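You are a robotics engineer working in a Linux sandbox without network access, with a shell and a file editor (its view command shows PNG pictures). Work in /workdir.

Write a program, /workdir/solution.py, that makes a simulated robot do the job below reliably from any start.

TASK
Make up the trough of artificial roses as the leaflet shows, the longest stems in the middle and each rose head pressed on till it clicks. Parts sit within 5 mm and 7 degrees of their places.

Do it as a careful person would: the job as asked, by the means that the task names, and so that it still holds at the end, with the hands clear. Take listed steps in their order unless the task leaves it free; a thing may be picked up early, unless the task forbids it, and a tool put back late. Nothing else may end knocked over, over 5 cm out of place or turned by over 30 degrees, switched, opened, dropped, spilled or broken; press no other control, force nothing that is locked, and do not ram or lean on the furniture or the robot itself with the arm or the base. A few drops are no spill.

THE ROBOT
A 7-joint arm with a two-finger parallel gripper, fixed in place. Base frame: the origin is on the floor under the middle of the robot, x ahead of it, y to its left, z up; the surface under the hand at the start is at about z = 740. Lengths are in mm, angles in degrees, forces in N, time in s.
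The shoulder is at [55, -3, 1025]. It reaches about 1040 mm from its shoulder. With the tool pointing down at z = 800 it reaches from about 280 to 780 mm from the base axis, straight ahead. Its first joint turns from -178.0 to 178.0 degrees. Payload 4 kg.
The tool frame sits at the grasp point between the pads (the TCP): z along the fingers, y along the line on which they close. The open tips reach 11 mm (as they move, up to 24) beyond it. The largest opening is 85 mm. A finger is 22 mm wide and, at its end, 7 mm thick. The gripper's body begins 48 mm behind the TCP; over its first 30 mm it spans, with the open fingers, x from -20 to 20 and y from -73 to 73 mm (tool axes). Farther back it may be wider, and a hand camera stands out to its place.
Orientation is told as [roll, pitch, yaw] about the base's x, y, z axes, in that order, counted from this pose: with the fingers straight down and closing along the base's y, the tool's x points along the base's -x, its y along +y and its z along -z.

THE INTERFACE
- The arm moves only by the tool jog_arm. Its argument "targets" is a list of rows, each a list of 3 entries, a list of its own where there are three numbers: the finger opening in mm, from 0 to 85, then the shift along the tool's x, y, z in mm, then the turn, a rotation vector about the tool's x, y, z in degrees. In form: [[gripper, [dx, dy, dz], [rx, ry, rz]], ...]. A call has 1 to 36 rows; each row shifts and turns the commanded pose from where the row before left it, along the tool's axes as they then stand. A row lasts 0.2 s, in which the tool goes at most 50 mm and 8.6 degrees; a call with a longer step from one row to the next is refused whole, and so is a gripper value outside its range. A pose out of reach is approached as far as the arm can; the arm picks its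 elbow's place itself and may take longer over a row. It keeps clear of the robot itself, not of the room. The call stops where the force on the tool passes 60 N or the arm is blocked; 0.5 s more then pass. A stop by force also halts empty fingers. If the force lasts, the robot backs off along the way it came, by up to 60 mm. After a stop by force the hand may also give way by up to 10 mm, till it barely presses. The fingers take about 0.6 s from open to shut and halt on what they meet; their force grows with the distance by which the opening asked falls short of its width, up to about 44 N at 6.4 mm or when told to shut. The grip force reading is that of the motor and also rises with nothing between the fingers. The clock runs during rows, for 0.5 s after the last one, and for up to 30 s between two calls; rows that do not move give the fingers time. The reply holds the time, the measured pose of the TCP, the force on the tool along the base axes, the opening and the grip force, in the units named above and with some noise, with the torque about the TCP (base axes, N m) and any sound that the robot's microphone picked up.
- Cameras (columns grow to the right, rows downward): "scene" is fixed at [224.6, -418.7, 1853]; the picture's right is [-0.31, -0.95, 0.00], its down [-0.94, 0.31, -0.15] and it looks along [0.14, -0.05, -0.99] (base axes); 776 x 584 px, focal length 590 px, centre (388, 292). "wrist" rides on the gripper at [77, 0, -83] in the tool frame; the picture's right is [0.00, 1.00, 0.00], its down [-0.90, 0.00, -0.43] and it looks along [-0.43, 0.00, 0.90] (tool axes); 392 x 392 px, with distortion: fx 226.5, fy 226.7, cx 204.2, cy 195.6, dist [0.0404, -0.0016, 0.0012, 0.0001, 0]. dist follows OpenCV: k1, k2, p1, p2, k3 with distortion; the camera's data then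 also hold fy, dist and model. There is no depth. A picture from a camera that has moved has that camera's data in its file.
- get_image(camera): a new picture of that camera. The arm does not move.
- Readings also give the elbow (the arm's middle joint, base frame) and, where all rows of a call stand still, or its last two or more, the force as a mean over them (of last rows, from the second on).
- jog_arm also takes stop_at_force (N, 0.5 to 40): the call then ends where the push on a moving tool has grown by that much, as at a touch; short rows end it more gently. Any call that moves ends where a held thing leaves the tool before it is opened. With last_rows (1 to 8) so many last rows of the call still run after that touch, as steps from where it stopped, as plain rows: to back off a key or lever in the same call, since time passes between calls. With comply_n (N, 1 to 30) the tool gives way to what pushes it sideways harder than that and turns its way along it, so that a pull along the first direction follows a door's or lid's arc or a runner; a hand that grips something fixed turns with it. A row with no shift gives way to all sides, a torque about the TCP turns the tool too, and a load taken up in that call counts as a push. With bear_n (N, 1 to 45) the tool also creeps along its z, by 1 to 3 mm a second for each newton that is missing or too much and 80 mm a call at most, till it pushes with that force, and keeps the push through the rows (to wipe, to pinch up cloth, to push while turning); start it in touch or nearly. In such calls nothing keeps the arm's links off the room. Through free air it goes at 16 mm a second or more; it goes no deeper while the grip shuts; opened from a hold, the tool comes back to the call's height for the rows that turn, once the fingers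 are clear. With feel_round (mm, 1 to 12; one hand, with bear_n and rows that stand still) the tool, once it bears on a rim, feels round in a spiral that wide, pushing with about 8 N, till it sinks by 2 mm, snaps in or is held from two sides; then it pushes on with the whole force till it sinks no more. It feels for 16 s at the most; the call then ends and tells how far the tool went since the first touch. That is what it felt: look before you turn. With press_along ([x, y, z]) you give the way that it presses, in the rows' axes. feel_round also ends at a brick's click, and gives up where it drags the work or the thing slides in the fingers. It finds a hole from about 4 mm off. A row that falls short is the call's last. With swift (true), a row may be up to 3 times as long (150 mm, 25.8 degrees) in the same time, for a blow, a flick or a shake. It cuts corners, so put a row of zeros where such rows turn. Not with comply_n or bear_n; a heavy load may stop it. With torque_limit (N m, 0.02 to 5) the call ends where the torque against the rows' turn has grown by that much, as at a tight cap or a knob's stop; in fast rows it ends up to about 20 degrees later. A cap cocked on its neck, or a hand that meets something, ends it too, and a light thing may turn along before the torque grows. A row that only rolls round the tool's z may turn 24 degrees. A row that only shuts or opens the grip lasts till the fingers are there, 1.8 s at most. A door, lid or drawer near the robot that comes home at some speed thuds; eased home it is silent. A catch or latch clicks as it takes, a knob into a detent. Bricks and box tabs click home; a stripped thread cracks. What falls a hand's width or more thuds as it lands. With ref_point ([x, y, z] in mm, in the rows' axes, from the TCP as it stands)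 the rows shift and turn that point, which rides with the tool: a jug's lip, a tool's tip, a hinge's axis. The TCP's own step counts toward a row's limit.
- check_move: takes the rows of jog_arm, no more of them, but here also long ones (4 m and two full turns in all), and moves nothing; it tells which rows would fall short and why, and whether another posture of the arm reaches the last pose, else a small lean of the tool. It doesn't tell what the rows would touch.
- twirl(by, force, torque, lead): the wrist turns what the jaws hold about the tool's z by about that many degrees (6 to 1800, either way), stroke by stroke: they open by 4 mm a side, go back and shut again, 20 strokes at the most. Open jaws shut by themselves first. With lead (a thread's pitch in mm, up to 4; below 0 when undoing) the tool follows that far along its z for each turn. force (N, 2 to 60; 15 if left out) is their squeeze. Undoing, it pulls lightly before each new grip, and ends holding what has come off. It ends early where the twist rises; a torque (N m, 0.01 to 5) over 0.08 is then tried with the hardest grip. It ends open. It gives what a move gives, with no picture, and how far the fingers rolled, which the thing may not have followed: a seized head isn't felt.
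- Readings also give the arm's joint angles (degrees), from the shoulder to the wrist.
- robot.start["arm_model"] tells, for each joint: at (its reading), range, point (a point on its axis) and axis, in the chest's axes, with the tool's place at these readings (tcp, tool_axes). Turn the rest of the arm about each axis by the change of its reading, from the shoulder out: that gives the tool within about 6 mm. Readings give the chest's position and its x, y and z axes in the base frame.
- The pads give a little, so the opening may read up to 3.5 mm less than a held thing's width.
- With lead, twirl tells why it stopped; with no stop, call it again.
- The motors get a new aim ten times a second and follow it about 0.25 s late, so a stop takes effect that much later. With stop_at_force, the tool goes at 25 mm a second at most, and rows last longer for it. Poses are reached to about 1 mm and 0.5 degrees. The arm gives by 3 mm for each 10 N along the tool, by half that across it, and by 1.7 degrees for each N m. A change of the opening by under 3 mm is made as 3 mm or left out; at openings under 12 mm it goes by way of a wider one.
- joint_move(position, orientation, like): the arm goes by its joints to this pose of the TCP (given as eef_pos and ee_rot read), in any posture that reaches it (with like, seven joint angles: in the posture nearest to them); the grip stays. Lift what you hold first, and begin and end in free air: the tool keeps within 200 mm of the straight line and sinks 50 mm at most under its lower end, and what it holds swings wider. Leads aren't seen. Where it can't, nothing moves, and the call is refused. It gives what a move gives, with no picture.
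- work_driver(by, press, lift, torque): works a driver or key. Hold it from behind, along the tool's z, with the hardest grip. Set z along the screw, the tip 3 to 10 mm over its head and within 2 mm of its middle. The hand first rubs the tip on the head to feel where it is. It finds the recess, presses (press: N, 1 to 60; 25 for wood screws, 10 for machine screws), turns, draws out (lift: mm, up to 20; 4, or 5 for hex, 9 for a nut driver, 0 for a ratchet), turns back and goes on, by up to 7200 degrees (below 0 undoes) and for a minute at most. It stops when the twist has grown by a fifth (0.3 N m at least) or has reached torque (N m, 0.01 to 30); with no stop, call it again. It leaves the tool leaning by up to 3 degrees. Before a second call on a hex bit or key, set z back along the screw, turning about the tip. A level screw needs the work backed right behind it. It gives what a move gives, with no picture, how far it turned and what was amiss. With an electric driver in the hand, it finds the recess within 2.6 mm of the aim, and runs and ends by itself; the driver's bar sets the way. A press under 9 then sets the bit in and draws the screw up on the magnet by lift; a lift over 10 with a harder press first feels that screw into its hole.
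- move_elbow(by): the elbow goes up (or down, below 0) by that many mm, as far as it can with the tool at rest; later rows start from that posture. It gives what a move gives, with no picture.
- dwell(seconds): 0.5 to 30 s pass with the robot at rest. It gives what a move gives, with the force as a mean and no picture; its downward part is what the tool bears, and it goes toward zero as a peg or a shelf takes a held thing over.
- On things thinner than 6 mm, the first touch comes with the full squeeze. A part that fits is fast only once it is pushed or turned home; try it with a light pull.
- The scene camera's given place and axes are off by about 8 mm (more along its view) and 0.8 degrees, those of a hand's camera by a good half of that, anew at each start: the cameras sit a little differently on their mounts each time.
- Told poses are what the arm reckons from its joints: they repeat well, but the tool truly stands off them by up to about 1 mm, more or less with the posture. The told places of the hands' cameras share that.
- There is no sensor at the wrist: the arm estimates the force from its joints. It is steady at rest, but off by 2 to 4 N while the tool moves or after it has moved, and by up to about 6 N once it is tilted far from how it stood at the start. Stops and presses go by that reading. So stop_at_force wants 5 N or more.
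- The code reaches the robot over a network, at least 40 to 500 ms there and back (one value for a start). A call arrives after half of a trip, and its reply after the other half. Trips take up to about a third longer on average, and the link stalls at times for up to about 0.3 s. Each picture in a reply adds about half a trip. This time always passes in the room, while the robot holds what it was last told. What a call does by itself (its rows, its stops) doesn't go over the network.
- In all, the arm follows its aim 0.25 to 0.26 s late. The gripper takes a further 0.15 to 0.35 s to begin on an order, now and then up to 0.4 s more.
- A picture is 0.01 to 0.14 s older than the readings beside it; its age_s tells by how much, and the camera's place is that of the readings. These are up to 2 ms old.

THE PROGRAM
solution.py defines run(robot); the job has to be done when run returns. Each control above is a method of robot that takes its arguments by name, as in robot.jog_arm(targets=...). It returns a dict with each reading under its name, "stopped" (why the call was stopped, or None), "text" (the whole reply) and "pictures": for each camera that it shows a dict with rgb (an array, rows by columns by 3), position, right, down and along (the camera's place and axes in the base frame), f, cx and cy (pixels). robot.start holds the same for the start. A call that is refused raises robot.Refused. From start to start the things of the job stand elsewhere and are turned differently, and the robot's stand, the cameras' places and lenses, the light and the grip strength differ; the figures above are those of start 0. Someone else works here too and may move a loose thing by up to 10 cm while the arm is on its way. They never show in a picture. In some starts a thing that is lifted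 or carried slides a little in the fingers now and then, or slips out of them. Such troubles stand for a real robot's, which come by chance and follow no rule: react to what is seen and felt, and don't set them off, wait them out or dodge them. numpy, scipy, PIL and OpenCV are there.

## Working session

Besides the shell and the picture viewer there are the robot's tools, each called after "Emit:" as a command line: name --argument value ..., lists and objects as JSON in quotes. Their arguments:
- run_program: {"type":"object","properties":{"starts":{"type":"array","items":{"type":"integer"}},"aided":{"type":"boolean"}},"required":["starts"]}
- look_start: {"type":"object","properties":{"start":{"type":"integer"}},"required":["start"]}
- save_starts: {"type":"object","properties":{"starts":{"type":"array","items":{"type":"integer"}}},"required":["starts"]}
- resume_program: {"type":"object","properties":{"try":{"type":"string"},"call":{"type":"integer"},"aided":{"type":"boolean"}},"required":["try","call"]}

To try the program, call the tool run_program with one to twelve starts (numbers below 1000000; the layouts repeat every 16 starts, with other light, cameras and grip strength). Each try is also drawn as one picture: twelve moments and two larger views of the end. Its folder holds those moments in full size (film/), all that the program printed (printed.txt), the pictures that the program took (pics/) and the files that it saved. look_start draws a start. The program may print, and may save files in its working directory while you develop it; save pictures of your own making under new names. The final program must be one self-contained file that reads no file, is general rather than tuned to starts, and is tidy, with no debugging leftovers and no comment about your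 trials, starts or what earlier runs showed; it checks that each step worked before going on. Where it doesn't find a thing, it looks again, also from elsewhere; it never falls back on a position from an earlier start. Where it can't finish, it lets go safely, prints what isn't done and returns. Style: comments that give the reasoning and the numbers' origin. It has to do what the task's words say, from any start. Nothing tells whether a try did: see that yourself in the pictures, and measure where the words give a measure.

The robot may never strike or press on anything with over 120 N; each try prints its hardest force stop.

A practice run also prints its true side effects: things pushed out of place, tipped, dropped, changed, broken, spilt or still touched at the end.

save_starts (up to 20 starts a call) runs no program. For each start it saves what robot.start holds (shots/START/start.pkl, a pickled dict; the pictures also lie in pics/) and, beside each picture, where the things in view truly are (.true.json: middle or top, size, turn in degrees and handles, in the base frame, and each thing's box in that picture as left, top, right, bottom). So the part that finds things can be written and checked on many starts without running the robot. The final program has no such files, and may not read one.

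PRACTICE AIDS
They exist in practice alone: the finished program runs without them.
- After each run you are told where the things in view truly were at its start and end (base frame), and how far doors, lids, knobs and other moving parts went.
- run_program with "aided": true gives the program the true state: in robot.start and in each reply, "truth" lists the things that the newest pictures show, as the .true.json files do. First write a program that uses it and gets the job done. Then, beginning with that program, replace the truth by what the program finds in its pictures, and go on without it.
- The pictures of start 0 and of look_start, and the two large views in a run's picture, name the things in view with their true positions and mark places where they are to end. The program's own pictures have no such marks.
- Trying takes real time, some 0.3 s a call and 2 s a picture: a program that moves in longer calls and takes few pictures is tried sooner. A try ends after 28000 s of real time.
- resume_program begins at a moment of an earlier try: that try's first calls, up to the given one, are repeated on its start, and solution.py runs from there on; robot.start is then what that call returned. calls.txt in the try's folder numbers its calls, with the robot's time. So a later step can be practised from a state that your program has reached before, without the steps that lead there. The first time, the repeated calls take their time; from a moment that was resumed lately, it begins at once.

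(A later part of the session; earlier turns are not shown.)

Emit:
run_program --starts '[155,156,157,158,159,160,161,162,163,164,165,166]'

```text
start 155: the program ran to its end; ended at 1096 s after 770 calls; force stops 0; side effects: none; picture: runs/047_start155/film.png
truly, at the start (base frame, mm): moss block middle [370.0, -204.0, 774.0], turned -62.0 degrees; moss block middle [539.0, -431.0, 770.0], turned -127.0 degrees; short stem middle [459.0, -42.0, 815.0], turned -135.0 degrees; medium stem middle [515.0, -96.0, 831.0], turned -135.0 degrees; long stem middle [519.0, -208.0, 845.0], turned -135.0 degrees; long stem middle [462.0, -149.0, 846.0], turned -135.0 degrees; medium stem middle [571.0, -152.0, 831.0], turned -135.0 degrees; short stem middle [406.0, -95.0, 815.0], turned -135.0 degrees; yellow rose head middle [148.0, -460.0, 787.0], turned -135.0 degrees; pink rose head middle [152.0, -569.0, 787.0], turned -135.0 degrees; white rose head middle [92.0, -403.0, 787.0], turned -135.0 degrees; white rose head middle [95.0, -513.0, 787.0], turned -135.0 degrees; pink rose head middle [39.0, -456.0, 787.0], turned -135.0 degrees; yellow rose head middle [205.0, -516.0, 787.0], turned -135.0 degrees; flower trough middle [380.0, -380.0, 772.0], turned -135.0 degrees
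truly, at the end (base frame, mm): moss block middle [435.0, -325.0, 782.0], turned -135.0 degrees; moss block middle [324.0, -435.0, 782.0], turned -135.0 degrees; short stem middle [286.0, -475.0, 835.0], turned 157.0 degrees; medium stem middle [320.0, -436.0, 850.0], turned 108.0 degrees; long stem middle [397.0, -359.0, 865.0], turned 33.0 degrees; long stem middle [359.0, -395.0, 865.0], turned 35.0 degrees; medium stem middle [439.0, -326.0, 850.0], turned -89.0 degrees; short stem middle [468.0, -286.0, 835.0], turned 47.0 degrees; yellow rose head middle [287.0, -472.0, 910.0], turned -15.0 degrees; pink rose head middle [435.0, -326.0, 940.0], turned -120.0 degrees; white rose head middle [361.0, -398.0, 970.0], turned -90.0 degrees; white rose head middle [399.0, -362.0, 970.0], turned -105.0 degrees; pink rose head middle [324.0, -435.0, 940.0], turned -105.0 degrees; yellow rose head middle [471.0, -289.0, 910.0], turned -120.0 degrees; flower trough middle [379.0, -380.0, 772.0], turned -135.0 degrees; flower kit board middle [343.0, -343.0, 758.0], turned -135.0 degrees
Setback: a move ended early: stopped in row 11: the held thing left the tool; the commanded pose is now the measured one.
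The trough is made up.

start 156: the program ran to its end; ended at 1301 s after 835 calls; force stops 0; side effects: none; picture: runs/047_start156/film.png
truly, at the start (base frame, mm): moss block middle [566.0, -464.0, 770.0], turned -131.0 degrees; moss block middle [377.0, -582.0, 774.0], turned -135.0 degrees; short stem middle [459.0, -112.0, 815.0], turned -135.0 degrees; medium stem middle [515.0, -167.0, 831.0], turned -135.0 degrees; long stem middle [665.0, -261.0, 758.0], turned -91.0 degrees; long stem middle [549.0, -236.0, 783.0], turned 103.0 degrees; medium stem middle [637.0, -170.0, 754.0], turned -85.0 degrees; short stem middle [379.0, -217.0, 765.0], turned 73.0 degrees; yellow rose head middle [148.0, -530.0, 787.0], turned -135.0 degrees; pink rose head middle [152.0, -640.0, 787.0], turned -135.0 degrees; white rose head middle [92.0, -474.0, 787.0], turned -135.0 degrees; white rose head middle [95.0, -583.0, 787.0], turned -135.0 degrees; pink rose head middle [39.0, -527.0, 787.0], turned -135.0 degrees; yellow rose head middle [205.0, -587.0, 787.0], turned -135.0 degrees
truly, at the end (base frame, mm): moss block middle [324.0, -505.0, 782.0], turned -135.0 degrees; moss block middle [434.0, -395.0, 782.0], turned -135.0 degrees; short stem middle [469.0, -362.0, 835.0], turned 146.0 degrees; medium stem middle [433.0, -399.0, 850.0], turned 152.0 degrees; long stem middle [401.0, -430.0, 865.0], turned -52.0 degrees; long stem middle [364.0, -468.0, 865.0], turned -66.0 degrees; medium stem middle [324.0, -509.0, 850.0], turned -172.0 degrees; short stem middle [291.0, -540.0, 835.0], turned -63.0 degrees; yellow rose head middle [288.0, -542.0, 910.0], turned -90.0 degrees; pink rose head middle [434.0, -396.0, 940.0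], turned -105.0 degrees; white rose head middle [360.0, -469.0, 970.0], turned -90.0 degrees; white rose head middle [398.0, -432.0, 970.0], turned -105.0 degrees; pink rose head middle [323.0, -506.0, 940.0], turned -105.0 degrees; yellow rose head middle [471.0, -359.0, 910.0], turned -119.0 degrees; flower trough middle [379.0, -450.0, 772.0], turned -135.0 degrees; flower kit board middle [343.0, -414.0, 758.0], turned -135.0 degrees
The trough is made up.

start 157: the program ran to its end; ended at 1217 s after 796 calls; force stops 0; side effects: none; picture: runs/047_start157/film.png
truly, at the start (base frame, mm): moss block middle [368.0, -241.0, 774.0], turned 54.0 degrees; moss block middle [602.0, -536.0, 765.0], turned -154.0 degrees; short stem middle [530.0, -42.0, 815.0], turned -135.0 degrees; medium stem middle [585.0, -96.0, 831.0], turned -135.0 degrees; long stem middle [720.0, -228.0, 764.0], turned 104.0 degrees; long stem middle [532.0, -149.0, 846.0], turned -135.0 degrees; medium stem middle [691.0, -161.0, 767.0], turned -140.0 degrees; short stem middle [477.0, -95.0, 815.0], turned -135.0 degrees; yellow rose head middle [219.0, -460.0, 787.0], turned -135.0 degrees; pink rose head middle [223.0, -569.0, 787.0], turned -135.0 degrees; white rose head middle [163.0, -403.0, 787.0], turned -135.0 degrees; white rose head middle [166.0, -513.0, 787.0], turned -135.0 degrees; pink rose head middle [110.0, -456.0, 787.0], turned -135.0 degrees; yellow rose head middle [276.0, -516.0, 787.0], turned -135.0 degrees; flower kit board middle [414.0, -343.0, 758.0], turned -135.0 degrees; flower trough middle [450.0, -380.0, 772.0], turned -135.0 degrees
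truly, at the end (base frame, mm): moss block middle [506.0, -325.0, 782.0], turned 45.0 degrees; moss block middle [396.0, -434.0, 782.0], turned 45.0 degrees; short stem middle [358.0, -467.0, 836.0], turned 28.0 degrees; medium stem middle [504.0, -329.0, 850.0], turned 153.0 degrees; long stem middle [429.0, -397.0, 865.0], turned 83.0 degrees; long stem middle [474.0, -362.0, 865.0], turned -85.0 degrees; medium stem middle [400.0, -433.0, 850.0], turned -76.0 degrees; short stem middle [540.0, -286.0, 835.0], turned 23.0 degrees; yellow rose head middle [362.0, -472.0, 910.0], turned -15.0 degrees; pink rose head middle [506.0, -326.0, 940.0], turned -90.0 degrees; white rose head middle [432.0, -397.0, 970.0], turned -90.0 degrees; white rose head middle [470.0, -362.0, 970.0], turned -90.0 degrees; pink rose head middle [396.0, -434.0, 940.0], turned -105.0 degrees; yellow rose head middle [540.0, -290.0, 910.0], turned -135.0 degrees; flower trough middle [450.0, -380.0, 772.0], turned -135.0 degrees; flower kit board middle [414.0, -343.0, 758.0], turned -135.0 degrees
Setback: the hand met something on its way to the moss block.
The trough is made up.

start 158: the program ran to its end; ended at 2294 s after 1411 calls; force stops 0; side effects: none; picture: runs/047_start158/film.png
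truly, at the start (base frame, mm): moss block middle [360.0, -336.0, 774.0], turned 153.0 degrees; moss block middle [625.0, -512.0, 770.0], turned 173.0 degrees; short stem middle [530.0, -113.0, 815.0], turned -135.0 degrees; medium stem middle [585.0, -167.0, 831.0], turned -135.0 degrees; long stem middle [593.0, -280.0, 845.0], turned -79.0 degrees; long stem middle [538.0, -276.0, 759.0], turned -139.0 degrees; medium stem middle [642.0, -223.0, 831.0], turned -135.0 degrees; short stem middle [477.0, -166.0, 815.0], turned -135.0 degrees; yellow rose head middle [219.0, -530.0, 787.0], turned -135.0 degrees; pink rose head middle [223.0, -640.0, 787.0], turned -135.0 degrees; white rose head middle [163.0, -474.0, 787.0], turned -135.0 degrees; white rose head middle [166.0, -583.0, 787.0], turned -135.0 degrees; pink rose head middle [109.0, -527.0, 787.0], turned -135.0 degrees; yellow rose head middle [276.0, -587.0, 787.0], turned -135.0 degrees; flower trough middle [450.0, -451.0, 772.0], turned -135.0 degrees; flower kit board middle [414.0, -414.0, 758.0], turned -135.0 degrees
truly, at the end (base frame, mm): moss block middle [504.0, -394.0, 782.0], turned 46.0 degrees; moss block middle [396.0, -504.0, 782.0], turned 46.0 degrees; short stem middle [357.0, -537.0, 835.0], turned 24.0 degrees; medium stem middle [397.0, -504.0, 851.0], turned -75.0 degrees; long stem middle [465.0, -434.0, 865.0], turned 150.0 degrees; long stem middle [435.0, -465.0, 865.0], turned -53.0 degrees; medium stem middle [508.0, -395.0, 850.0], turned -93.0 degrees; short stem middle [538.0, -360.0, 836.0], turned 166.0 degrees; yellow rose head middle [537.0, -355.0, 910.0], turned -119.0 degrees; pink rose head middle [391.0, -505.0, 940.0], turned -104.0 degrees; white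 rose head middle [432.0, -467.0, 970.0], turned -89.0 degrees; white rose head middle [465.0, -430.0, 970.0], turned -90.0 degrees; pink rose head middle [504.0, -395.0, 940.0], turned -90.0 degrees; yellow rose head middle [358.0, -540.0, 910.0], turned -134.0 degrees; flower trough middle [450.0, -450.0, 772.0], turned -135.0 degrees; flower kit board middle [414.0, -414.0, 758.0], turned -135.0 degrees
Setback: the trough is not where it was.
Setback: the trough is not where it was.
Setback: the trough is not where it was.
Setback: the white rose head stands 5.8 mm out of plumb.
Setback: the trough is not where it was.
Setback: the trough is not where it was.
Setback: the white rose head stands 6.7 mm out of plumb.
Setback: the trough is not where it was.
The trough is made up.

start 159: the program ran to its end; ended at 1114 s after 739 calls; force stops 0; side effects: none; picture: runs/047_start159/film.png
truly, at the start (base frame, mm): moss block middle [375.0, -320.0, 774.0], turned 8.0 degrees; moss block middle [620.0, -484.0, 772.0], turned -40.0 degrees; short stem middle [565.0, -77.0, 815.0], turned -135.0 degrees; medium stem middle [621.0, -131.0, 831.0], turned -135.0 degrees; long stem middle [625.0, -243.0, 845.0], turned -135.0 degrees; long stem middle [568.0, -184.0, 846.0], turned -135.0 degrees; medium stem middle [677.0, -188.0, 831.0], turned -135.0 degrees; short stem middle [512.0, -130.0, 815.0], turned -135.0 degrees; yellow rose head middle [254.0, -495.0, 787.0], turned -135.0 degrees; pink rose head middle [258.0, -605.0, 787.0], turned -135.0 degrees; white rose head middle [198.0, -438.0, 787.0], turned -135.0 degrees; white rose head middle [201.0, -548.0, 787.0], turned -135.0 degrees; pink rose head middle [145.0, -491.0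, 787.0], turned -135.0 degrees; yellow rose head middle [311.0, -552.0, 787.0], turned -135.0 degrees; flower kit board middle [449.0, -378.0, 758.0], turned -135.0 degrees; flower trough middle [486.0, -415.0, 772.0], turned -135.0 degrees
truly, at the end (base frame, mm): moss block middle [540.0, -361.0, 782.0], turned -135.0 degrees; moss block middle [430.0, -469.0, 782.0], turned -135.0 degrees; short stem middle [392.0, -502.0, 835.0], turned 32.0 degrees; medium stem middle [435.0, -469.0, 850.0], turned -86.0 degrees; long stem middle [463.0, -429.0, 865.0], turned 43.0 degrees; long stem middle [504.0, -402.0, 865.0], turned -174.0 degrees; medium stem middle [545.0, -361.0, 850.0], turned -91.0 degrees; short stem middle [575.0, -321.0, 835.0], turned 32.0 degrees; yellow rose head middle [394.0, -505.0, 910.0], turned 45.0 degrees; pink rose head middle [433.0, -470.0, 940.0], turned -105.0 degrees; white rose head middle [466.0, -432.0, 970.0], turned -90.0 degrees; white rose head middle [504.0, -398.0, 970.0], turned -90.0 degrees; pink rose head middle [541.0, -361.0, 940.0], turned -105.0 degrees; yellow rose head middle [577.0, -325.0, 910.0], turned -90.0 degrees; flower trough middle [485.0, -415.0, 772.0], turned -135.0 degrees; flower kit board middle [449.0, -378.0, 758.0], turned -135.0 degrees
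The trough is made up.

start 160: the program ran to its end; ended at 1251 s after 697 calls; force stops 0; side effects: none; picture: runs/047_start160/film.png
truly, at the start (base frame, mm): moss block middle [416.0, -408.0, 774.0], turned -107.0 degrees; moss block middle [447.0, -653.0, 774.0], turned -135.0 degrees; short stem middle [530.0, -183.0, 815.0], turned -135.0 degrees; medium stem middle [585.0, -237.0, 831.0], turned -135.0 degrees; long stem middle [590.0, -349.0, 845.0], turned -135.0 degrees; long stem middle [532.0, -290.0, 846.0], turned -135.0 degrees; medium stem middle [642.0, -294.0, 831.0], turned -135.0 degrees; short stem middle [476.0, -236.0, 815.0], turned -135.0 degrees; yellow rose head middle [219.0, -601.0, 787.0], turned -135.0 degrees; pink rose head middle [223.0, -711.0, 787.0], turned -135.0 degrees; white rose head middle [163.0, -545.0, 787.0], turned -135.0 degrees; white rose head middle [166.0, -654.0, 787.0], turned -135.0 degrees; pink rose head middle [109.0, -598.0, 787.0], turned -135.0 degrees; yellow rose head middle [276.0, -658.0, 787.0], turned -135.0 degrees; flower kit board middle [414.0, -484.0, 758.0], turned -135.0 degrees; flower trough middle [450.0, -521.0, 772.0], turned -135.0 degrees
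truly, at the end (base frame, mm): moss block middle [505.0, -468.0, 782.0], turned -135.0 degrees; moss block middle [396.0, -577.0, 782.0], turned -135.0 degrees; short stem middle [361.0, -617.0, 835.0], turned -154.0 degrees; medium stem middle [501.0, -467.0, 850.0], turned 74.0 degrees; long stem middle [434.0, -543.0, 865.0], turned -146.0 degrees; long stem middle [464.0, -503.0, 865.0], turned 65.0 degrees; medium stem middle [400.0, -578.0, 850.0], turned -101.0 degrees; short stem middle [543.0, -428.0, 835.0], turned -30.0 degrees; yellow rose head middle [541.0, -431.0, 910.0], turned -120.0 degrees; pink rose head middle [396.0, -577.0, 940.0], turned -105.0 degrees; white rose head middle [432.0, -540.0, 970.0], turned -90.0 degrees; white rose head middle [468.0, -504.0, 970.0], turned -90.0 degrees; pink rose head middle [504.0, -468.0, 940.0], turned -90.0 degrees; yellow rose head middle [359.0, -614.0, 910.0], turned -120.0 degrees; flower trough middle [450.0, -521.0, 772.0], turned -135.0 degrees; flower kit board middle [414.0, -485.0, 758.0], turned -135.0 degrees
The trough is made up.

start 161: the program ran to its end; ended at 1214 s after 742 calls; force stops 0; side effects: none; picture: runs/047_start161/film.png
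truly, at the start (base frame, mm): moss block middle [582.0, -377.0, 774.0], turned -135.0 degrees; moss block middle [447.0, -511.0, 774.0], turned -135.0 degrees; short stem middle [530.0, -42.0, 815.0], turned -135.0 degrees; medium stem middle [585.0, -96.0, 831.0], turned -135.0 degrees; long stem middle [590.0, -208.0, 845.0], turned -135.0 degrees; long stem middle [533.0, -151.0, 845.0], turned -135.0 degrees; medium stem middle [642.0, -153.0, 831.0], turned -135.0 degrees; short stem middle [476.0, -95.0, 815.0], turned -135.0 degrees; yellow rose head middle [219.0, -460.0, 787.0], turned -135.0 degrees; pink rose head middle [223.0, -569.0, 787.0], turned -135.0 degrees; white rose head middle [163.0, -403.0, 787.0], turned -135.0 degrees; white rose head middle [166.0, -513.0, 787.0], turned -135.0 degrees; pink rose head middle [110.0, -456.0, 787.0], turned -135.0 degrees; yellow rose head middle [276.0, -516.0, 787.0], turned -135.0 degrees; flower trough middle [450.0, -380.0, 772.0], turned -135.0 degrees; flower kit board middle [414.0, -343.0, 758.0], turned -135.0 degrees
truly, at the end (base frame, mm): moss block middle [505.0, -326.0, 782.0], turned -136.0 degrees; moss block middle [395.0, -435.0, 782.0], turned -135.0 degrees; short stem middle [362.0, -472.0, 835.0], turned -93.0 degrees; medium stem middle [393.0, -432.0, 850.0], turned 31.0 degrees; long stem middle [465.0, -358.0, 865.0], turned 31.0 degrees; long stem middle [429.0, -402.0, 865.0], turned 153.0 degrees; medium stem middle [509.0, -326.0, 850.0], turned -86.0 degrees; short stem middle [541.0, -286.0, 835.0], turned 11.0 degrees; yellow rose head middle [359.0, -472.0, 910.0], turned -90.0 degrees; pink rose head middle [505.0, -326.0, 940.0], turned -90.0 degrees; white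 rose head middle [467.0, -361.0, 970.0], turned -90.0 degrees; white rose head middle [431.0, -399.0, 970.0], turned -90.0 degrees; pink rose head middle [395.0, -435.0, 940.0], turned -105.0 degrees; yellow rose head middle [541.0, -290.0, 910.0], turned -90.0 degrees; flower trough middle [450.0, -380.0, 772.0], turned -135.0 degrees; flower kit board middle [414.0, -343.0, 758.0], turned -135.0 degrees
The trough is made up.

start 162: the program ran to its end; ended at 1343 s after 827 calls; force stops 0; side effects: none; picture: runs/047_start162/film.png
truly, at the start (base frame, mm): moss block middle [472.0, -214.0, 774.0], turned 24.0 degrees; moss block middle [683.0, -510.0, 765.0], turned -119.0 degrees; short stem middle [600.0, -42.0, 815.0], turned -135.0 degrees; medium stem middle [656.0, -96.0, 831.0], turned -135.0 degrees; long stem middle [660.0, -208.0, 845.0], turned -135.0 degrees; long stem middle [603.0, -149.0, 846.0], turned -135.0 degrees; medium stem middle [713.0, -153.0, 831.0], turned -135.0 degrees; short stem middle [547.0, -95.0, 815.0], turned -135.0 degrees; yellow rose head middle [290.0, -460.0, 787.0], turned -135.0 degrees; pink rose head middle [293.0, -569.0, 787.0], turned -135.0 degrees; white rose head middle [233.0, -403.0, 787.0], turned -135.0 degrees; white rose head middle [237.0, -513.0, 787.0], turned -135.0 degrees; pink rose head middle [180.0, -456.0, 787.0], turned -135.0 degrees; yellow rose head middle [346.0, -516.0, 787.0], turned -135.0 degrees; flower trough middle [521.0, -380.0, 772.0], turned -135.0 degrees; flower kit board middle [484.0, -343.0, 758.0], turned -135.0 degrees
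truly, at the end (base frame, mm): moss block middle [575.0, -325.0, 782.0], turned -135.0 degrees; moss block middle [466.0, -436.0, 782.0], turned -134.0 degrees; short stem middle [615.0, -291.0, 835.0], turned -123.0 degrees; medium stem middle [579.0, -325.0, 850.0], turned -85.0 degrees; long stem middle [541.0, -359.0, 865.0], turned -30.0 degrees; long stem middle [505.0, -397.0, 865.0], turned -54.0 degrees; medium stem middle [468.0, -439.0, 850.0], turned -141.0 degrees; short stem middle [428.0, -469.0, 835.0], turned 22.0 degrees; yellow rose head middle [430.0, -472.0, 910.0], turned 29.0 degrees; pink rose head middle [575.0, -325.0, 940.0], turned -75.0 degrees; white rose head middle [502.0, -399.0, 970.0], turned 90.0 degrees; white rose head middle [539.0, -362.0, 970.0], turned -75.0 degrees; pink rose head middle [466.0, -436.0, 940.0], turned -90.0 degrees; yellow rose head middle [611.0, -289.0, 910.0], turned 45.0 degrees; flower trough middle [520.0, -380.0, 772.0], turned -135.0 degrees; flower kit board middle [484.0, -343.0, 758.0], turned -135.0 degrees
Setback: the stem does not go into its hole.
The trough is made up.

start 163: the program ran to its end; ended at 1626 s after 919 calls; force stops 0; side effects: none; picture: runs/047_start163/film.png
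truly, at the start (base frame, mm): moss block middle [416.0, -351.0, 774.0], turned -19.0 degrees; moss block middle [483.0, -617.0, 774.0], turned -135.0 degrees; short stem middle [621.0, -82.0, 756.0], turned 88.0 degrees; medium stem middle [621.0, -202.0, 831.0], turned -135.0 degrees; long stem middle [625.0, -314.0, 845.0], turned -135.0 degrees; long stem middle [568.0, -255.0, 846.0], turned -135.0 degrees; medium stem middle [677.0, -259.0, 831.0], turned -135.0 degrees; short stem middle [491.0, -259.0, 765.0], turned -172.0 degrees; yellow rose head middle [254.0, -566.0, 787.0], turned -135.0 degrees; pink rose head middle [258.0, -675.0, 787.0], turned -135.0 degrees; white rose head middle [198.0, -509.0, 787.0], turned -135.0 degrees; white rose head middle [201.0, -619.0, 787.0], turned -135.0 degrees; pink rose head middle [145.0, -562.0, 787.0], turned -135.0 degrees; yellow rose head middle [311.0, -622.0, 787.0], turned -135.0 degrees; flower kit board middle [449.0, -449.0, 758.0], turned -135.0 degrees; flower trough middle [486.0, -486.0, 772.0], turned -135.0 degrees
truly, at the end (base frame, mm): moss block middle [540.0, -432.0, 782.0], turned -135.0 degrees; moss block middle [430.0, -540.0, 782.0], turned -135.0 degrees; short stem middle [580.0, -398.0, 835.0], turned -125.0 degrees; medium stem middle [434.0, -540.0, 850.0], turned -91.0 degrees; long stem middle [468.0, -508.0, 865.0], turned -165.0 degrees; long stem middle [507.0, -468.0, 865.0], turned -78.0 degrees; medium stem middle [536.0, -430.0, 850.0], turned 63.0 degrees; short stem middle [396.0, -574.0, 835.0], turned -50.0 degrees; yellow rose head middle [393.0, -577.0, 910.0], turned -90.0 degrees; pink rose head middle [540.0, -432.0, 940.0], turned -75.0 degrees;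 white rose head middle [504.0, -469.0, 970.0], turned -75.0 degrees; white rose head middle [466.0, -504.0, 970.0], turned 60.0 degrees; pink rose head middle [430.0, -540.0, 940.0], turned -148.0 degrees; yellow rose head middle [576.0, -396.0, 910.0], turned -135.0 degrees; flower trough middle [485.0, -485.0, 772.0], turned -135.0 degrees; flower kit board middle [449.0, -449.0, 758.0], turned -135.0 degrees
Setback: the short stem does not show in its place.
The trough is made up.

start 164: the program ran to its end; ended at 1448 s after 875 calls; force stops 0; side effects: none; picture: runs/047_start164/film.png
truly, at the start (base frame, mm): moss block middle [368.0, -354.0, 774.0], turned -44.0 degrees; moss block middle [640.0, -504.0, 770.0], turned 101.0 degrees; short stem middle [565.0, -77.0, 815.0], turned -135.0 degrees; medium stem middle [621.0, -131.0, 831.0], turned -135.0 degrees; long stem middle [751.0, -266.0, 758.0], turned -116.0 degrees; long stem middle [568.0, -184.0, 846.0], turned -135.0 degrees; medium stem middle [707.0, -220.0, 767.0], turned -14.0 degrees; short stem middle [491.0, -143.0, 764.0], turned 22.0 degrees; yellow rose head middle [254.0, -495.0, 787.0], turned -135.0 degrees; pink rose head middle [258.0, -605.0, 787.0], turned -135.0 degrees; white rose head middle [198.0, -438.0, 787.0], turned -135.0 degrees; white rose head middle [201.0, -548.0, 787.0], turned -135.0 degrees; pink rose head middle [145.0, -491.0, 787.0], turned -135.0 degrees; yellow rose head middle [311.0, -552.0, 787.0], turned -135.0 degrees; flower kit board middle [449.0, -378.0, 758.0], turned -135.0 degrees; flower trough middle [486.0, -415.0, 772.0], turned -135.0 degrees
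truly, at the end (base frame, mm): moss block middle [540.0, -361.0, 782.0], turned -135.0 degrees; moss block middle [431.0, -470.0, 782.0], turned 45.0 degrees; short stem middle [574.0, -322.0, 835.0], turned 44.0 degrees; medium stem middle [539.0, -365.0, 850.0], turned 179.0 degrees; long stem middle [471.0, -432.0, 865.0], turned -53.0 degrees; long stem middle [499.0, -396.0, 865.0], turned 72.0 degrees; medium stem middle [433.0, -467.0, 850.0], turned -30.0 degrees; short stem middle [398.0, -505.0, 835.0], turned -61.0 degrees; yellow rose head middle [394.0, -507.0, 910.0], turned -90.0 degrees; pink rose head middle [432.0, -471.0, 940.0], turned -105.0 degrees; white rose head middle [468.0, -434.0, 970.0], turned -90.0 degrees; white rose head middle [504.0, -396.0, 970.0], turned -90.0 degrees; pink rose head middle [539.0, -362.0, 940.0], turned -105.0 degrees; yellow rose head middle [577.0, -325.0, 910.0], turned -90.0 degrees; flower trough middle [485.0, -415.0, 772.0], turned -135.0 degrees; flower kit board middle [449.0, -378.0, 758.0], turned -135.0 degrees
Setback: the medium stem is not where it was.
The trough is made up.

start 165: the program ran to its end; ended at 1406 s after 821 calls; force stops 0; side effects: none; picture: runs/047_start165/film.png
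truly, at the start (base frame, mm): moss block middle [286.0, -416.0, 774.0], turned -146.0 degrees; moss block middle [377.0, -653.0, 774.0], turned -135.0 degrees; short stem middle [546.0, -131.0, 751.0], turned -42.0 degrees; medium stem middle [445.0, -111.0, 758.0], turned 160.0 degrees; long stem middle [519.0, -349.0, 845.0], turned -135.0 degrees; long stem middle [463.0, -292.0, 846.0], turned -135.0 degrees; medium stem middle [594.0, -336.0, 767.0], turned -117.0 degrees; short stem middle [372.0, -279.0, 765.0], turned -104.0 degrees; yellow rose head middle [148.0, -601.0, 787.0], turned -135.0 degrees; pink rose head middle [152.0, -711.0, 787.0], turned -135.0 degrees; white rose head middle [92.0, -544.0, 787.0], turned -135.0 degrees; white rose head middle [95.0, -654.0, 787.0], turned -135.0 degrees; pink rose head middle [39.0, -598.0, 787.0], turned -135.0 degrees; yellow rose head middle [205.0, -658.0, 787.0], turned -135.0 degrees
truly, at the end (base frame, mm): moss block middle [433.0, -467.0, 782.0], turned 45.0 degrees; moss block middle [325.0, -576.0, 782.0], turned -135.0 degrees; short stem middle [471.0, -433.0, 835.0], turned -160.0 degrees; medium stem middle [429.0, -466.0, 850.0], turned 79.0 degrees; long stem middle [401.0, -503.0, 865.0], turned -90.0 degrees; long stem middle [359.0, -537.0, 865.0], turned 43.0 degrees; medium stem middle [327.0, -573.0, 850.0], turned -25.0 degrees; short stem middle [291.0, -610.0, 835.0], turned -48.0 degrees; yellow rose head middle [289.0, -613.0, 910.0], turned -135.0 degrees; pink rose head middle [433.0, -466.0, 940.0], turned -70.0 degrees; white rose head middle [361.0, -539.0, 970.0], turned -90.0 degrees; white rose head middle [398.0, -503.0, 970.0], turned -105.0 degrees; pink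 rose head middle [325.0, -577.0, 940.0], turned -120.0 degrees; yellow rose head middle [469.0, -430.0, 910.0], turned -135.0 degrees; flower trough middle [379.0, -521.0, 772.0], turned -135.0 degrees; flower kit board middle [343.0, -484.0, 758.0], turned -135.0 degrees
truly, parts that move: pedal bin lid turns from 0 (shut) to 94 (open) degrees: -0 at the start, -0 to -0 on the way, -0 at the end
Setback: a move ended early: stopped in row 9: the held thing left the tool; the commanded pose is now the measured one.
The trough is made up.

start 166: the program ran to its end; ended at 1122 s after 742 calls; force stops 0; side effects: none; picture: runs/047_start166/film.png
truly, at the start (base frame, mm): moss block middle [547.0, -483.0, 774.0], turned -135.0 degrees; moss block middle [412.0, -617.0, 774.0], turned -135.0 degrees; short stem middle [494.0, -148.0, 815.0], turned -135.0 degrees; medium stem middle [550.0, -202.0, 831.0], turned -135.0 degrees; long stem middle [554.0, -314.0, 845.0], turned -135.0 degrees; long stem middle [497.0, -255.0, 846.0], turned -135.0 degrees; medium stem middle [699.0, -358.0, 760.0], turned -114.0 degrees; short stem middle [441.0, -201.0, 815.0], turned -135.0 degrees; yellow rose head middle [184.0, -566.0, 787.0], turned -135.0 degrees; pink rose head middle [187.0, -675.0, 787.0], turned -135.0 degrees; white rose head middle [127.0, -509.0, 787.0], turned -135.0 degrees; white rose head middle [131.0, -619.0, 787.0], turned -135.0 degrees; pink rose head middle [74.0, -562.0, 787.0], turned -135.0 degrees; yellow rose head middle [240.0, -622.0, 787.0], turned -135.0 degrees; flower kit board middle [378.0, -449.0, 758.0], turned -135.0 degrees; flower trough middle [415.0, -486.0, 772.0], turned -135.0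 degrees
truly, at the end (base frame, mm): moss block middle [470.0, -431.0, 782.0], turned -135.0 degrees; moss block middle [360.0, -541.0, 782.0], turned -135.0 degrees; short stem middle [321.0, -574.0, 835.0], turned 32.0 degrees; medium stem middle [469.0, -436.0, 850.0], turned 171.0 degrees; long stem middle [432.0, -472.0, 865.0], turned 160.0 degrees; long stem middle [400.0, -504.0, 865.0], turned -79.0 degrees; medium stem middle [360.0, -545.0, 850.0], turned -177.0 degrees; short stem middle [505.0, -391.0, 835.0], turned 32.0 degrees; yellow rose head middle [507.0, -394.0, 910.0], turned -75.0 degrees; pink rose head middle [359.0, -542.0, 940.0], turned -90.0 degrees; white rose head middle [433.0, -468.0, 970.0], turned -90.0 degrees; white rose head middle [396.0, -505.0, 970.0], turned -90.0 degrees; pink rose head middle [470.0, -432.0, 940.0], turned -120.0 degrees; yellow rose head middle [324.0, -577.0, 910.0], turned -135.0 degrees; flower trough middle [415.0, -486.0, 772.0], turned -135.0 degrees; flower kit board middle [378.0, -449.0, 758.0], turned -135.0 degrees
The trough is made up.
```

```bash
cd /workdir && cat dev/offs.py && python3 dev/offs.py <<'EOF'
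155 379 -380 -135 287 -472 435 -326 361 -398 399 -362 324 -435 471 -289
156 379 -450 -135 288 -542 434 -396 360 -469 398 -432 323 -506 471 -359
157 450 -380 -135 362 -472 506 -326 432 -397 470 -362 396 -434 540 -290
158 450 -450 -135 537 -355 391 -505 432 -467 465 -430 504 -395 358 -540
159 485 -415 -135 394 -505 433 -470 466 -432 504 -398 541 -361 577 -325
160 450 -521 -135 541 -431 396 -577 432 -540 468 -504 504 -468 359 -614
161 450 -380 -135 359 -472 505 -326 467 -361 431 -399 395 -435 541 -290
162 520 -380 -135 430 -472 575 -325 502 -399 539 -362 466 -436 611 -289
163 485 -485 -135 393 -577 540 -432 504 -469 466 -504 430 -540 576 -396
164 485 -415 -135 394 -507 432 -471 468 -434 504 -396 539 -362 577 -325
165 379 -521 -135 289 -613 433 -466 361 -539 398 -503 325 -577 469 -430
166 415 -486 -135 507 -394 359 -542 433 -468 396 -505 470 -432 324 -577
EOF
ls runs/047_start158 runs/047_start158/pics | head -40; cat runs/047_start158/printed.txt
```

```text
"""distance of each head from the plumb line of its hole: stdin rows 'start tx ty yaw  x y x y ... (6 heads)'"""
import sys,numpy as np
for l in sys.stdin:
    v=list(map(float,l.split())); c=np.array(v[1:3]); a=np.radians(v[3]); U=np.array([np.cos(a),np.sin(a)])
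    H=[c+u*U for u in (-128.15,-77.15,-26.15,26.15,77.15,128.15)]; P=np.reshape(v[4:],(-1,2))
    print(int(v[0]),[round(float(min(np.linalg.norm(p-h) for p in P)),1) for h in H])
155 [1.4, 1.5, 1.6, 0.7, 0.6, 2.0]
156 [1.4, 0.7, 0.7, 0.7, 2.0, 1.4]
157 [0.9, 1.5, 1.6, 1.6, 0.8, 3.0]
158 [5.7, 0.7, 3.8, 1.6, 4.5, 1.5]
159 [1.5, 1.5, 1.6, 1.6, 2.6, 0.7]
160 [0.7, 1.6, 1.6, 0.7, 1.5, 2.4]
161 [0.7, 0.7, 1.6, 0.7, 0.6, 1.4]
162 [0.5, 0.6, 0.7, 0.7, 1.5, 1.5]
163 [1.7, 1.6, 2.5, 0.7, 0.6, 2.0]
164 [1.5, 1.6, 0.7, 1.6, 2.1, 1.4]
165 [0.7, 0.7, 0.7, 0.7, 1.5, 1.5]
166 [2.0, 0.7, 0.7, 0.7, 2.0, 0.5]
runs/047_start158:
calls.txt
film
film.png
pics
printed.txt
solution.py

runs/047_start158/pics:
000_scene.json
000_scene.png
000_wrist.json
000_wrist.png
004_wrist.json
004_wrist.png
009_wrist.json
009_wrist.png
012_wrist.json
012_wrist.png
014_wrist.json
014_wrist.png
016_wrist.json
016_wrist.png
018_wrist.json
018_wrist.png
021_wrist.json
021_wrist.png
025_wrist.json
025_wrist.png
028_wrist.json
028_wrist.png
030_wrist.json
030_wrist.png
033_wrist.json
033_wrist.png
044_wrist.json
044_wrist.png
046_wrist.json
046_wrist.png
049_wrist.json
Setback: the trough is not where it was.
Setback: the trough is not where it was.
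Setback: the trough is not where it was.
Setback: the white rose head stands 5.8 mm out of plumb.
Setback: the trough is not where it was.
Setback: the trough is not where it was.
Setback: the white rose head stands 6.7 mm out of plumb.
Setback: the trough is not where it was.
The trough is made up.
```

View /workdir/runs/047_start158/film.png

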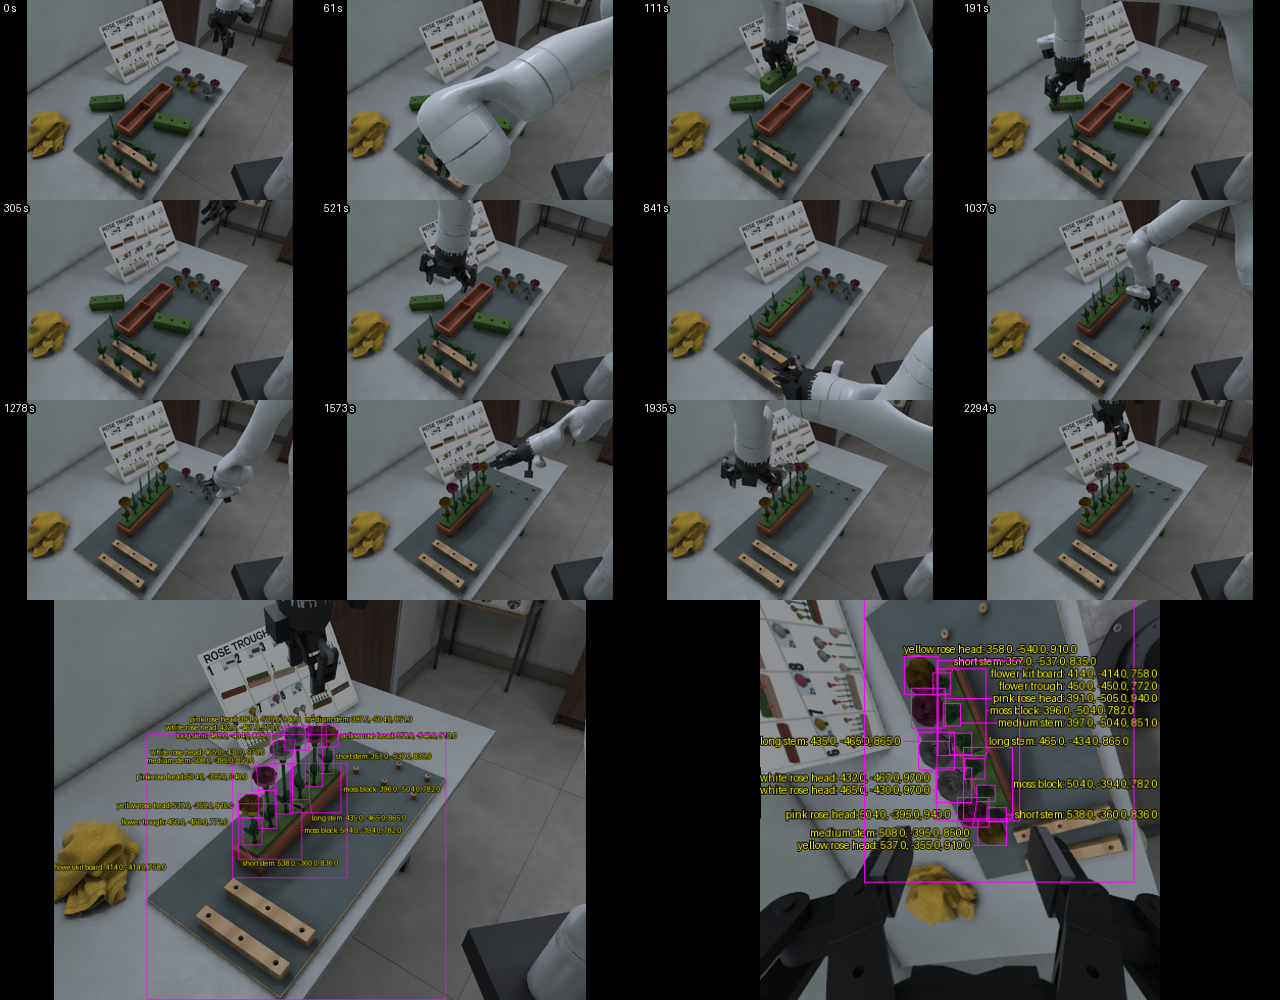

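```bash
cd /workdir && cat dev/parts/55_scene.py
```

```text
# ---------------------------------------------------------------------------------------------
# What stands where
# ---------------------------------------------------------------------------------------------
TABLE = 740.0                                   # the first guess; the trough's rim then tells
# The leaflet's picture, along the trough: the stem in each hole, and the head on that stem.
STEMS = ("short stem", "medium stem", "long stem", "long stem", "medium stem", "short stem")
HEADS = tuple(f"{colour} rose head" for colour in ("yellow", "pink", "white", "white", "pink", "yellow"))
KIT = (Block.name,) * 2 + STEMS + HEADS


class Scene:
    """The model of the table, and the looks that keep it true."""

    def __init__(self, arm, eye):
        self.arm, self.eye = arm, eye
        self.table, self.board, self.trough, self.known = TABLE, None, None, False
        self.fixed, self.clutter, self.berth, self.fence = [], [], [], []
        self.loose = []                         # parts that still lie about
        self.blocks, self.stems, self.heads = {}, {}, {}    # parts in their places, by bay or hole

    @property
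    def placed(self):
        return [*self.blocks.values(), *self.stems.values(), *self.heads.values()]

    def shapes(self, *without):
        things = [thing for thing in [self.trough] + self.loose + self.placed if thing not in without]
        return self.fixed + self.clutter + self.fence + shapes_of(things)

    def roomy(self):
        """The shapes for long moves: these also stay above all low things, seen or not."""
        return self.shapes() + self.berth + [Slab(self.floor)]

    @property
    def floor(self):
        return self.table + 60

    def missing(self, kind):
        """The names of the kit's parts of a kind that are neither loose nor placed."""
        names = [name for name in KIT if kind in name]
        for thing in self.loose + self.placed:
            if thing.name in names:
                names.remove(thing.name)
        return names

    def seats(self, bay):
        """A block's two poses in a bay."""
        return [self.trough.pose.nudged((Trough.BAYS[bay], 0, 25 - Trough.DEPTH, 0, 0, flip)) for flip in (0, 180)]

    def hole(self, number):
        """The bottom of a hole in the moss, counted along the trough."""
        along = Trough.BAYS[number // 3] + Block.HOLES[number % 3]
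        return self.trough.pose((along, 0, 50 - Trough.DEPTH - Block.HOLE_DEPTH))

    def hole_floor(self, place):
        """The height of a standing stem's foot: in the moss, or else in a rack."""
        return self.table + (33 if self.trough.under(place) else 13)

    def surface(self, place):
        """The height of the board under a place, or else of the table."""
        return self.table + 9 * (self.board.distance(level(place) + self.board.pose.p[2] * UP) < 0)

    def lying_on(self, thing):
        """The loose parts that would be lifted along with this one."""
        def depth(lower, upper):
            balls = lower.balls()
            lifted = lower.pose(balls[:, :3]) + np.array([6, 12, 20])[:, None, None] * UP
            return np.maximum(balls[:, 3] - distance(upper.shapes(), lifted), 0).sum()

        return [other for other in self.loose if other is not thing and other.pose.z[2] < 0.9
                and depth(thing, other) > depth(other, thing) + 5]

    def beside(self, thing, within):
        """The loose parts that are so near this one, the nearest first."""
        def gap(other):
            return distance(other.shapes(), thing.pose(thing.balls()[:, :3])).min()

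        return sorted((other for other in self.loose if other is not thing and gap(other) < within), key=gap)

    def resting_places(self, thing):
        """Poses in which a part could lie on the board, those with the most room round them first."""
        balls, others, places = thing.balls(), self.shapes(thing)[2:], []
        spots = self.board.pose(grid(np.arange(-240, 241, 30), np.arange(-140, 141, 20), [4.5]).reshape(-1, 1, 3))
        for yaw in range(0, 360, 30):
            R = turn(UP, yaw) @ thing.lying()
            body = balls[:, :3] @ R.T
            origins = spots - level(body.mean(axis=0)) + (1 - (body[:, 2] - balls[:, 3]).min()) * UP
            room = (distance(others, origins + body) - balls[:, 3]).min(axis=1)
            room[self.board.distance(level(origins + body) + self.board.pose.p[2] * UP).max(axis=1) > 0] = 0
            for _ in range(3):
                k = room.argmax()
                places.append((room[k], Pose(origins[k, 0], R)))
                room[norm(spots[:, 0] - spots[k, 0]) < 50] = 0
        return [pose for room, pose in sorted(places, key=lambda place: -place[0]) if room > 10]

    # ---- single things
    def measure(self, thing, views, guesses=()):
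        """Fits a thing to the pictures, from its pose or a better guess. What stands in the trough moves with it."""
        before, screens, fits = thing.pose, self.shapes(thing), []
        for start in (before, *guesses):
            trial = copy.copy(thing)
            trial.pose, trial.screens = start, screens
            fits.append((trial.refine(views), trial))
        agreed, best = max(fits, key=lambda entry: entry[0])
        if agreed < 0.5:
            raise Setback(f"the {thing.name} is not where it was")
        vars(thing).update(vars(best))
        if thing is self.trough:
            for part in self.placed:
                part.pose = thing.pose @ before.inverse() @ part.pose
        return agreed

    def track_trough(self, bay, views):
        """Measures the trough in these pictures if they show the bay, and else looks at it."""
        marks = self.trough.landmarks(bay)
        if np.mean([view.shows(view.project(marks)) for view in views]) > 0.6:
            with contextlib.suppress(Setback):
                return self.measure(self.trough, views)
        views = self.eye.around(2, marks, 300, (15, 30), self.roomy(), screens=self.shapes(self.trough))
        return self.measure(self.trough, views)

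    def inspect(self, thing, earlier=()):
        """Two more pictures of a thing from close by."""
        wishes = dict(screens=self.shapes(thing), axis=None if isinstance(thing, Block) else thing.pose.z)
        return self.eye.around(2, thing.landmarks(), *thing.LOOK, self.roomy(), earlier, **wishes)

    def locate(self, thing, views=()):
        """Measures a loose part, from more sides if need be; gives the pictures."""
        for _ in range(3):
            views = self.inspect(thing, views)
            with contextlib.suppress(Setback):
                self.measure(thing, views)
                return views
        raise Setback(f"the {thing.name} is not where it was")

    def measure_lean(self, hole, views=()):
        """Measures how the stem in a hole leans, in these pictures or with more."""
        stem = self.stems[hole]
        for attempt in range(3):
            if attempt or not views:
                views = self.inspect(stem, views)
            with contextlib.suppress(Setback):
                self.measure(self.trough, views)
            trial = copy.copy(stem)
            trial.screens = self.shapes(stem)
            if trial.refine_lean(views, self.hole(hole)) > 0.55:
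                stem.pose = trial.pose
                return
        raise Setback(f"the {stem.name} does not show in its place")

    def confirm(self, thing):
        """Checks that a block or head is in its place, from elsewhere too if need be; else it is forgotten."""
        views = []
        for _ in range(2):
            if self._shows_bloom(thing, views) if isinstance(thing, Head) else self._shows_block(thing, views):
                return
        self.forget(thing)
        raise Setback(f"the {thing.name} does not show in its place")

    def _shows_block(self, block, views):
        views[:] = self.inspect(block, views)
        with contextlib.suppress(Setback):
            self.measure(self.trough, views)
        trial = copy.copy(block)
        trial.screens = self.shapes(block)
        return trial.refine(views) > 0.45 and norm(trial.pose.p - block.pose.p) < 3.5 and angle(trial.pose.z, UP) < 6

    def _shows_bloom(self, head, views):
        views.append(self.eye.look(head.pose((0, 0, 28)), 260, (0, 12), self.roomy() + [Slab(self.table + 290)], views))
        return head.shows_in(views[-1])

    def forget(self, thing):
        self.blocks, self.stems, self.heads = ({place: part for place, part in parts.items() if part is not thing}
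                                               for parts in (self.blocks, self.stems, self.heads))

    # ---- the whole table
    def withdraw(self):
        """Takes the hand up and back, clear of everything."""
        arm = self.arm
        out = unit(level(arm.aim.p - arm.shoulder))
        for radius, height in itertools.product((480, 420, 540), (370, 410)):
            p = level(arm.shoulder) + radius * out + (self.table + height) * UP
            goal = Pose(p, arm.with_roll(p, -UP, np.clip(arm.roll(arm.aim.p, arm.aim.R), -140, 140)))
            if arm.travel(goal, self.shapes() + self.berth if self.trough else [Slab(arm.aim.p[2] - 40)], must=False):
                return
        raise Setback("there is no way up")

    def review(self):
        """A last look from high up, which also takes the hand clear. A bloom that doesn't show gets a closer one."""
        ground = self.trough.pose.shifted(-55 * UP)
        shapes = self.roomy() + [Slab(self.table + 300)]
        view = self.eye.look(ground((0, 0, 100)), 440, (15, 25), shapes, toward=ground.R @ (0, -0.35, 1))
        doubtful = [head for head in self.heads.values() if not head.shows_in(view)]
        for head in doubtful:
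            self.confirm(head)
        if doubtful:
            self.withdraw()

    def _find_trough(self, high):
        """Looks over the table, ahead first and then to either side; gives it, roughly placed, and the picture."""
        out = unit(level((self.trough.pose.p if self.trough else self.arm.aim.p) - self.arm.shoulder))
        if self.trough:
            # A dropped part may hide an end from the finder. The fit that follows then tells if it has stayed.
            view = self.eye.look(self.trough.pose.p - 55 * UP, 520, (10, 20), high, toward=UP - 0.25 * out)
            return Trough.find(view, self.table + 55)[0] or self.trough, view
        for swing in (0, -40, 40, -80, 80, -20, 20, -120, 120):
            way = turn(UP, swing) @ out
            aim = level(self.arm.shoulder) + 580 * way + self.table * UP
            for _ in range(3):
                view = self.eye.look(aim, 520, (10, 20), high, toward=UP - 0.25 * way, roll=0 if swing else None)
                trough, aim = Trough.find(view, self.table + 55)
                if trough:
                    return trough, view
                if aim is None:
                    break
        raise Setback("the trough is not to be seen")

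    def survey(self):
        """Finds everything anew, except the parts that are in their places."""
        self.withdraw()
        high = [Slab(self.table + 300)]         # nothing on the table is taller, the leaflet included
        trough, first = self._find_trough(high + self.fence)
        ground = Pose(level(trough.pose.p) + self.table * UP, trough.pose.R)
        # Walls are too plain to give depth, and one stands 730 from the trough: the arm stays in this box.
        self.fence = self.fence or [Outside(Box(ground, (1400, 1540, 4000)))]
        high += self.fence
        # Right, middle and left, with the hand turned three ways for the calibration; never twice alike.
        toward = ground.R @ (0, -0.3, 1) + level(self.arm.rng.uniform(-0.15, 0.15, 3))
        triples = [self.eye.triple(ground((u, v, 0)), 500, (12, 22), high, toward=toward, roll=roll)
                   for u, v, roll in ((240, 90, 90), (0, 40, 0), (-240, 20, -90))]
        views = [first] + sum(triples, [])
        if self.trough is None:
            if not self.eye.calibrate(views + self.eye.around(3, trough.pose.p, 470, (32, 40), high), trough):
                raise Setback("the camera could not be calibrated")
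            self.trough, self.table = trough, trough.pose.p[2] - 55
        else:
            self.loose = []
            # Roses may hide its ends.
            self.measure(self.trough, views,
                         [trough.pose.shifted(along * trough.pose.x) for along in range(-30, 31, 15)])
        ground = Pose(level(self.trough.pose.p) + self.table * UP, self.trough.pose.R)
        views = [first] + [triple[0] for triple in triples]
        self.board = board = find_board(views, ground)
        points, colours = map(np.concatenate, zip(*map(relief, triples)))
        self.fixed = [Slab(self.table), board]
        self._find_clutter(points[colours != "green"], [board])
        low = [Slab(self.table + 205)] + self.fence + self.berth + shapes_of(self.placed)
        self._find_blocks(views, ground, low)
        views += self._find_stems(views, ground, low)
        self.fixed += find_racks(views, board)
        self._find_clutter(points[colours != "green"], [board] + shapes_of(self.loose))
        self._find_heads(points, colours, ground, low)
        self._find_clutter(points[colours != "green"], [board] + shapes_of(self.loose))
        self._adopt()
        if self.missing(""):
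            raise Setback(f"the pictures lack: {', '.join(self.missing(''))}")
        self.known = True

    def _adopt(self):
        """Blocks and stems that have turned up in their places count as placed."""
        def claim(parts, place, name, pose, near):
            for thing in self.loose:
                if thing.name == name and norm(thing.pose.p - pose.p) < near and angle(thing.pose.z, UP) < 5:
                    parts[place] = thing
                    self.loose.remove(thing)

        for bay in (0, 1):
            claim(self.blocks, bay, Block.name, self.seats(bay)[0], 5)
        for hole, name in enumerate(STEMS):
            claim(self.stems, hole, name, Pose(self.hole(hole)), 6)

    def _find_clutter(self, points, known):
        """Whatever stands up beside the board and the other known shapes."""
        points = points[(points[:, 2] > self.table + 15) & (points[:, 2] < self.table + 300)]
        points = points[np.minimum(distance(known, points), self.board.distance(level(points) + self.table * UP)) > 14]
        points = 6.0 * np.unique(np.rint(points / 6), axis=0)
        # A surface gives a point some 20 neighbours; mismatches along a straight edge give few.
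        core = points[cKDTree(points).query_ball_point(points, 16, return_length=True) > 12]
        points = points[Cloud(core, 14).distance(points) < 0]

        def columns(tops):
            return np.vstack([level(tops[tops[:, 2] > z]) + z * UP for z in np.arange(self.table, self.table + 300, 8)])

        # The pictures don't show all of a tall thing, so long moves take it for 300 high.
        tall = level(points[points[:, 2] > self.table + 120]) + (self.table + 300) * UP
        self.clutter = [Cloud(np.vstack([points, columns(points)]), 4)]
        self.berth = [Cloud(columns(np.vstack([points, tall])), 20)]

    def _find_blocks(self, views, ground, low):
        """A block lies on the board or the table, unless it has dropped into or onto the trough."""
        views = list(views)
        for u in (-150, 150, 0, None):
            self.loose = []
            for height, others in ((30, [self.trough]), (42, []), (80, [])):
                if self.missing("block"):
                    self.loose += Block.find(views, ground, height, shapes_of(others + self.loose + self.placed))
            if not self.missing("block") or u is None:
                return
            views.append(self.eye.look(ground((u, 0, 0)), 450, (15, 30), low, views))

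    def _find_stems(self, overview, ground, low):
        """Stems are thin, so they get pictures from closer by and from the side; gives those."""
        others, views = list(self.loose), []
        solids = shapes_of([self.trough, *others, *self.blocks.values(), *self.heads.values()])
        traces = Stem.traces(Witnesses(overview, "stem", self.table + 55), self.table, solids)
        for hole, stem in self.stems.items():
            if hole not in self.heads and not np.any(Rod(stem.pose((0, 0, 60)), stem.top, 15).distance(traces) < 0):
                self.forget(stem)
        known = list(self.stems.values())
        traces = traces[distance(solids + shapes_of(known), traces) > 12]
        for count in (4, 2, 2, 2):
            if not self.missing("stem"):
                break
            traces = traces[distance(self.berth, traces) > 10]      # the leaflet has green in it, too
            aim = crowd_middle(traces, 230) if len(traces) > 20 else ground.p
            views = self.eye.around(count, aim, 380, (30, 42), low, views)
            found, traces = Stem.find(overview[2:] + views, self.table, self.hole_floor, solids, known, self.arm.rng)
            self.loose = others + found
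        return views

    def _find_heads(self, points, colours, ground, low):
        """The overview tells roughly where the heads are; closer pictures show each of them."""
        def unexplained(points, colours, known):
            keep = (np.abs(points[:, 2] - self.table - 70) < 55) & ~np.isin(colours, ("green", "wood"))
            # Near the board, but not on the robot's own stand.
            keep &= (self.board.distance(points) < 250) & (norm(level(points - self.arm.shoulder)) > 250)
            keep[keep] = distance(known, points[keep]) > 14
            return points[keep], colours[keep]

        def rough(known, least):
            """Lumps of what is left over the bare pegs."""
            left = unexplained(points, colours, known)[0]
            return lumps(left[left[:, 2] > self.table + 34], least)

        known = self.shapes()[2:]
        for roll in (90, 0, -90):
            if not self.missing("head"):
                return
            middles = [middle for middle, _ in rough(known + shapes_of(self.loose), 45)] or [ground.p]
            more = relief(self.eye.triple(crowd_middle(middles, 200), 340, (0, 12), low, roll=roll))
            points, colours = np.vstack([points, more[0]]), np.r_[colours, more[1]]
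            for head in Head.find(*unexplained(*more, known), self.table + 9):
                if (distance(shapes_of(self.loose) + known, head.pose((0, 0, 30))) > 12
                        and head.name in self.missing("head")):
                    self.loose.append(head)
        # Heads that have fallen, or touch each other, take a look from all round.
        tried = self.fixed[2:]
        for _ in range(5):
            left = rough(tried + shapes_of([self.trough] + self.loose + self.placed), 35)
            middle = next((middle for middle, alone in left if alone or self.surface(middle) > self.table), None)
            if middle is None or not self.missing("head"):
                return
            head = Head(Pose(level(middle) + self.surface(middle) * UP), "white", self.surface(middle))
            try:
                views = self.eye.around(2, middle, 230, (25, 40), self.roomy(), screens=self.shapes())
                self.locate(head, views)
                head.tell_colour(views)
                self.loose.append(head)
            except Setback:
                tried.append(Cloud([middle], 20))
```

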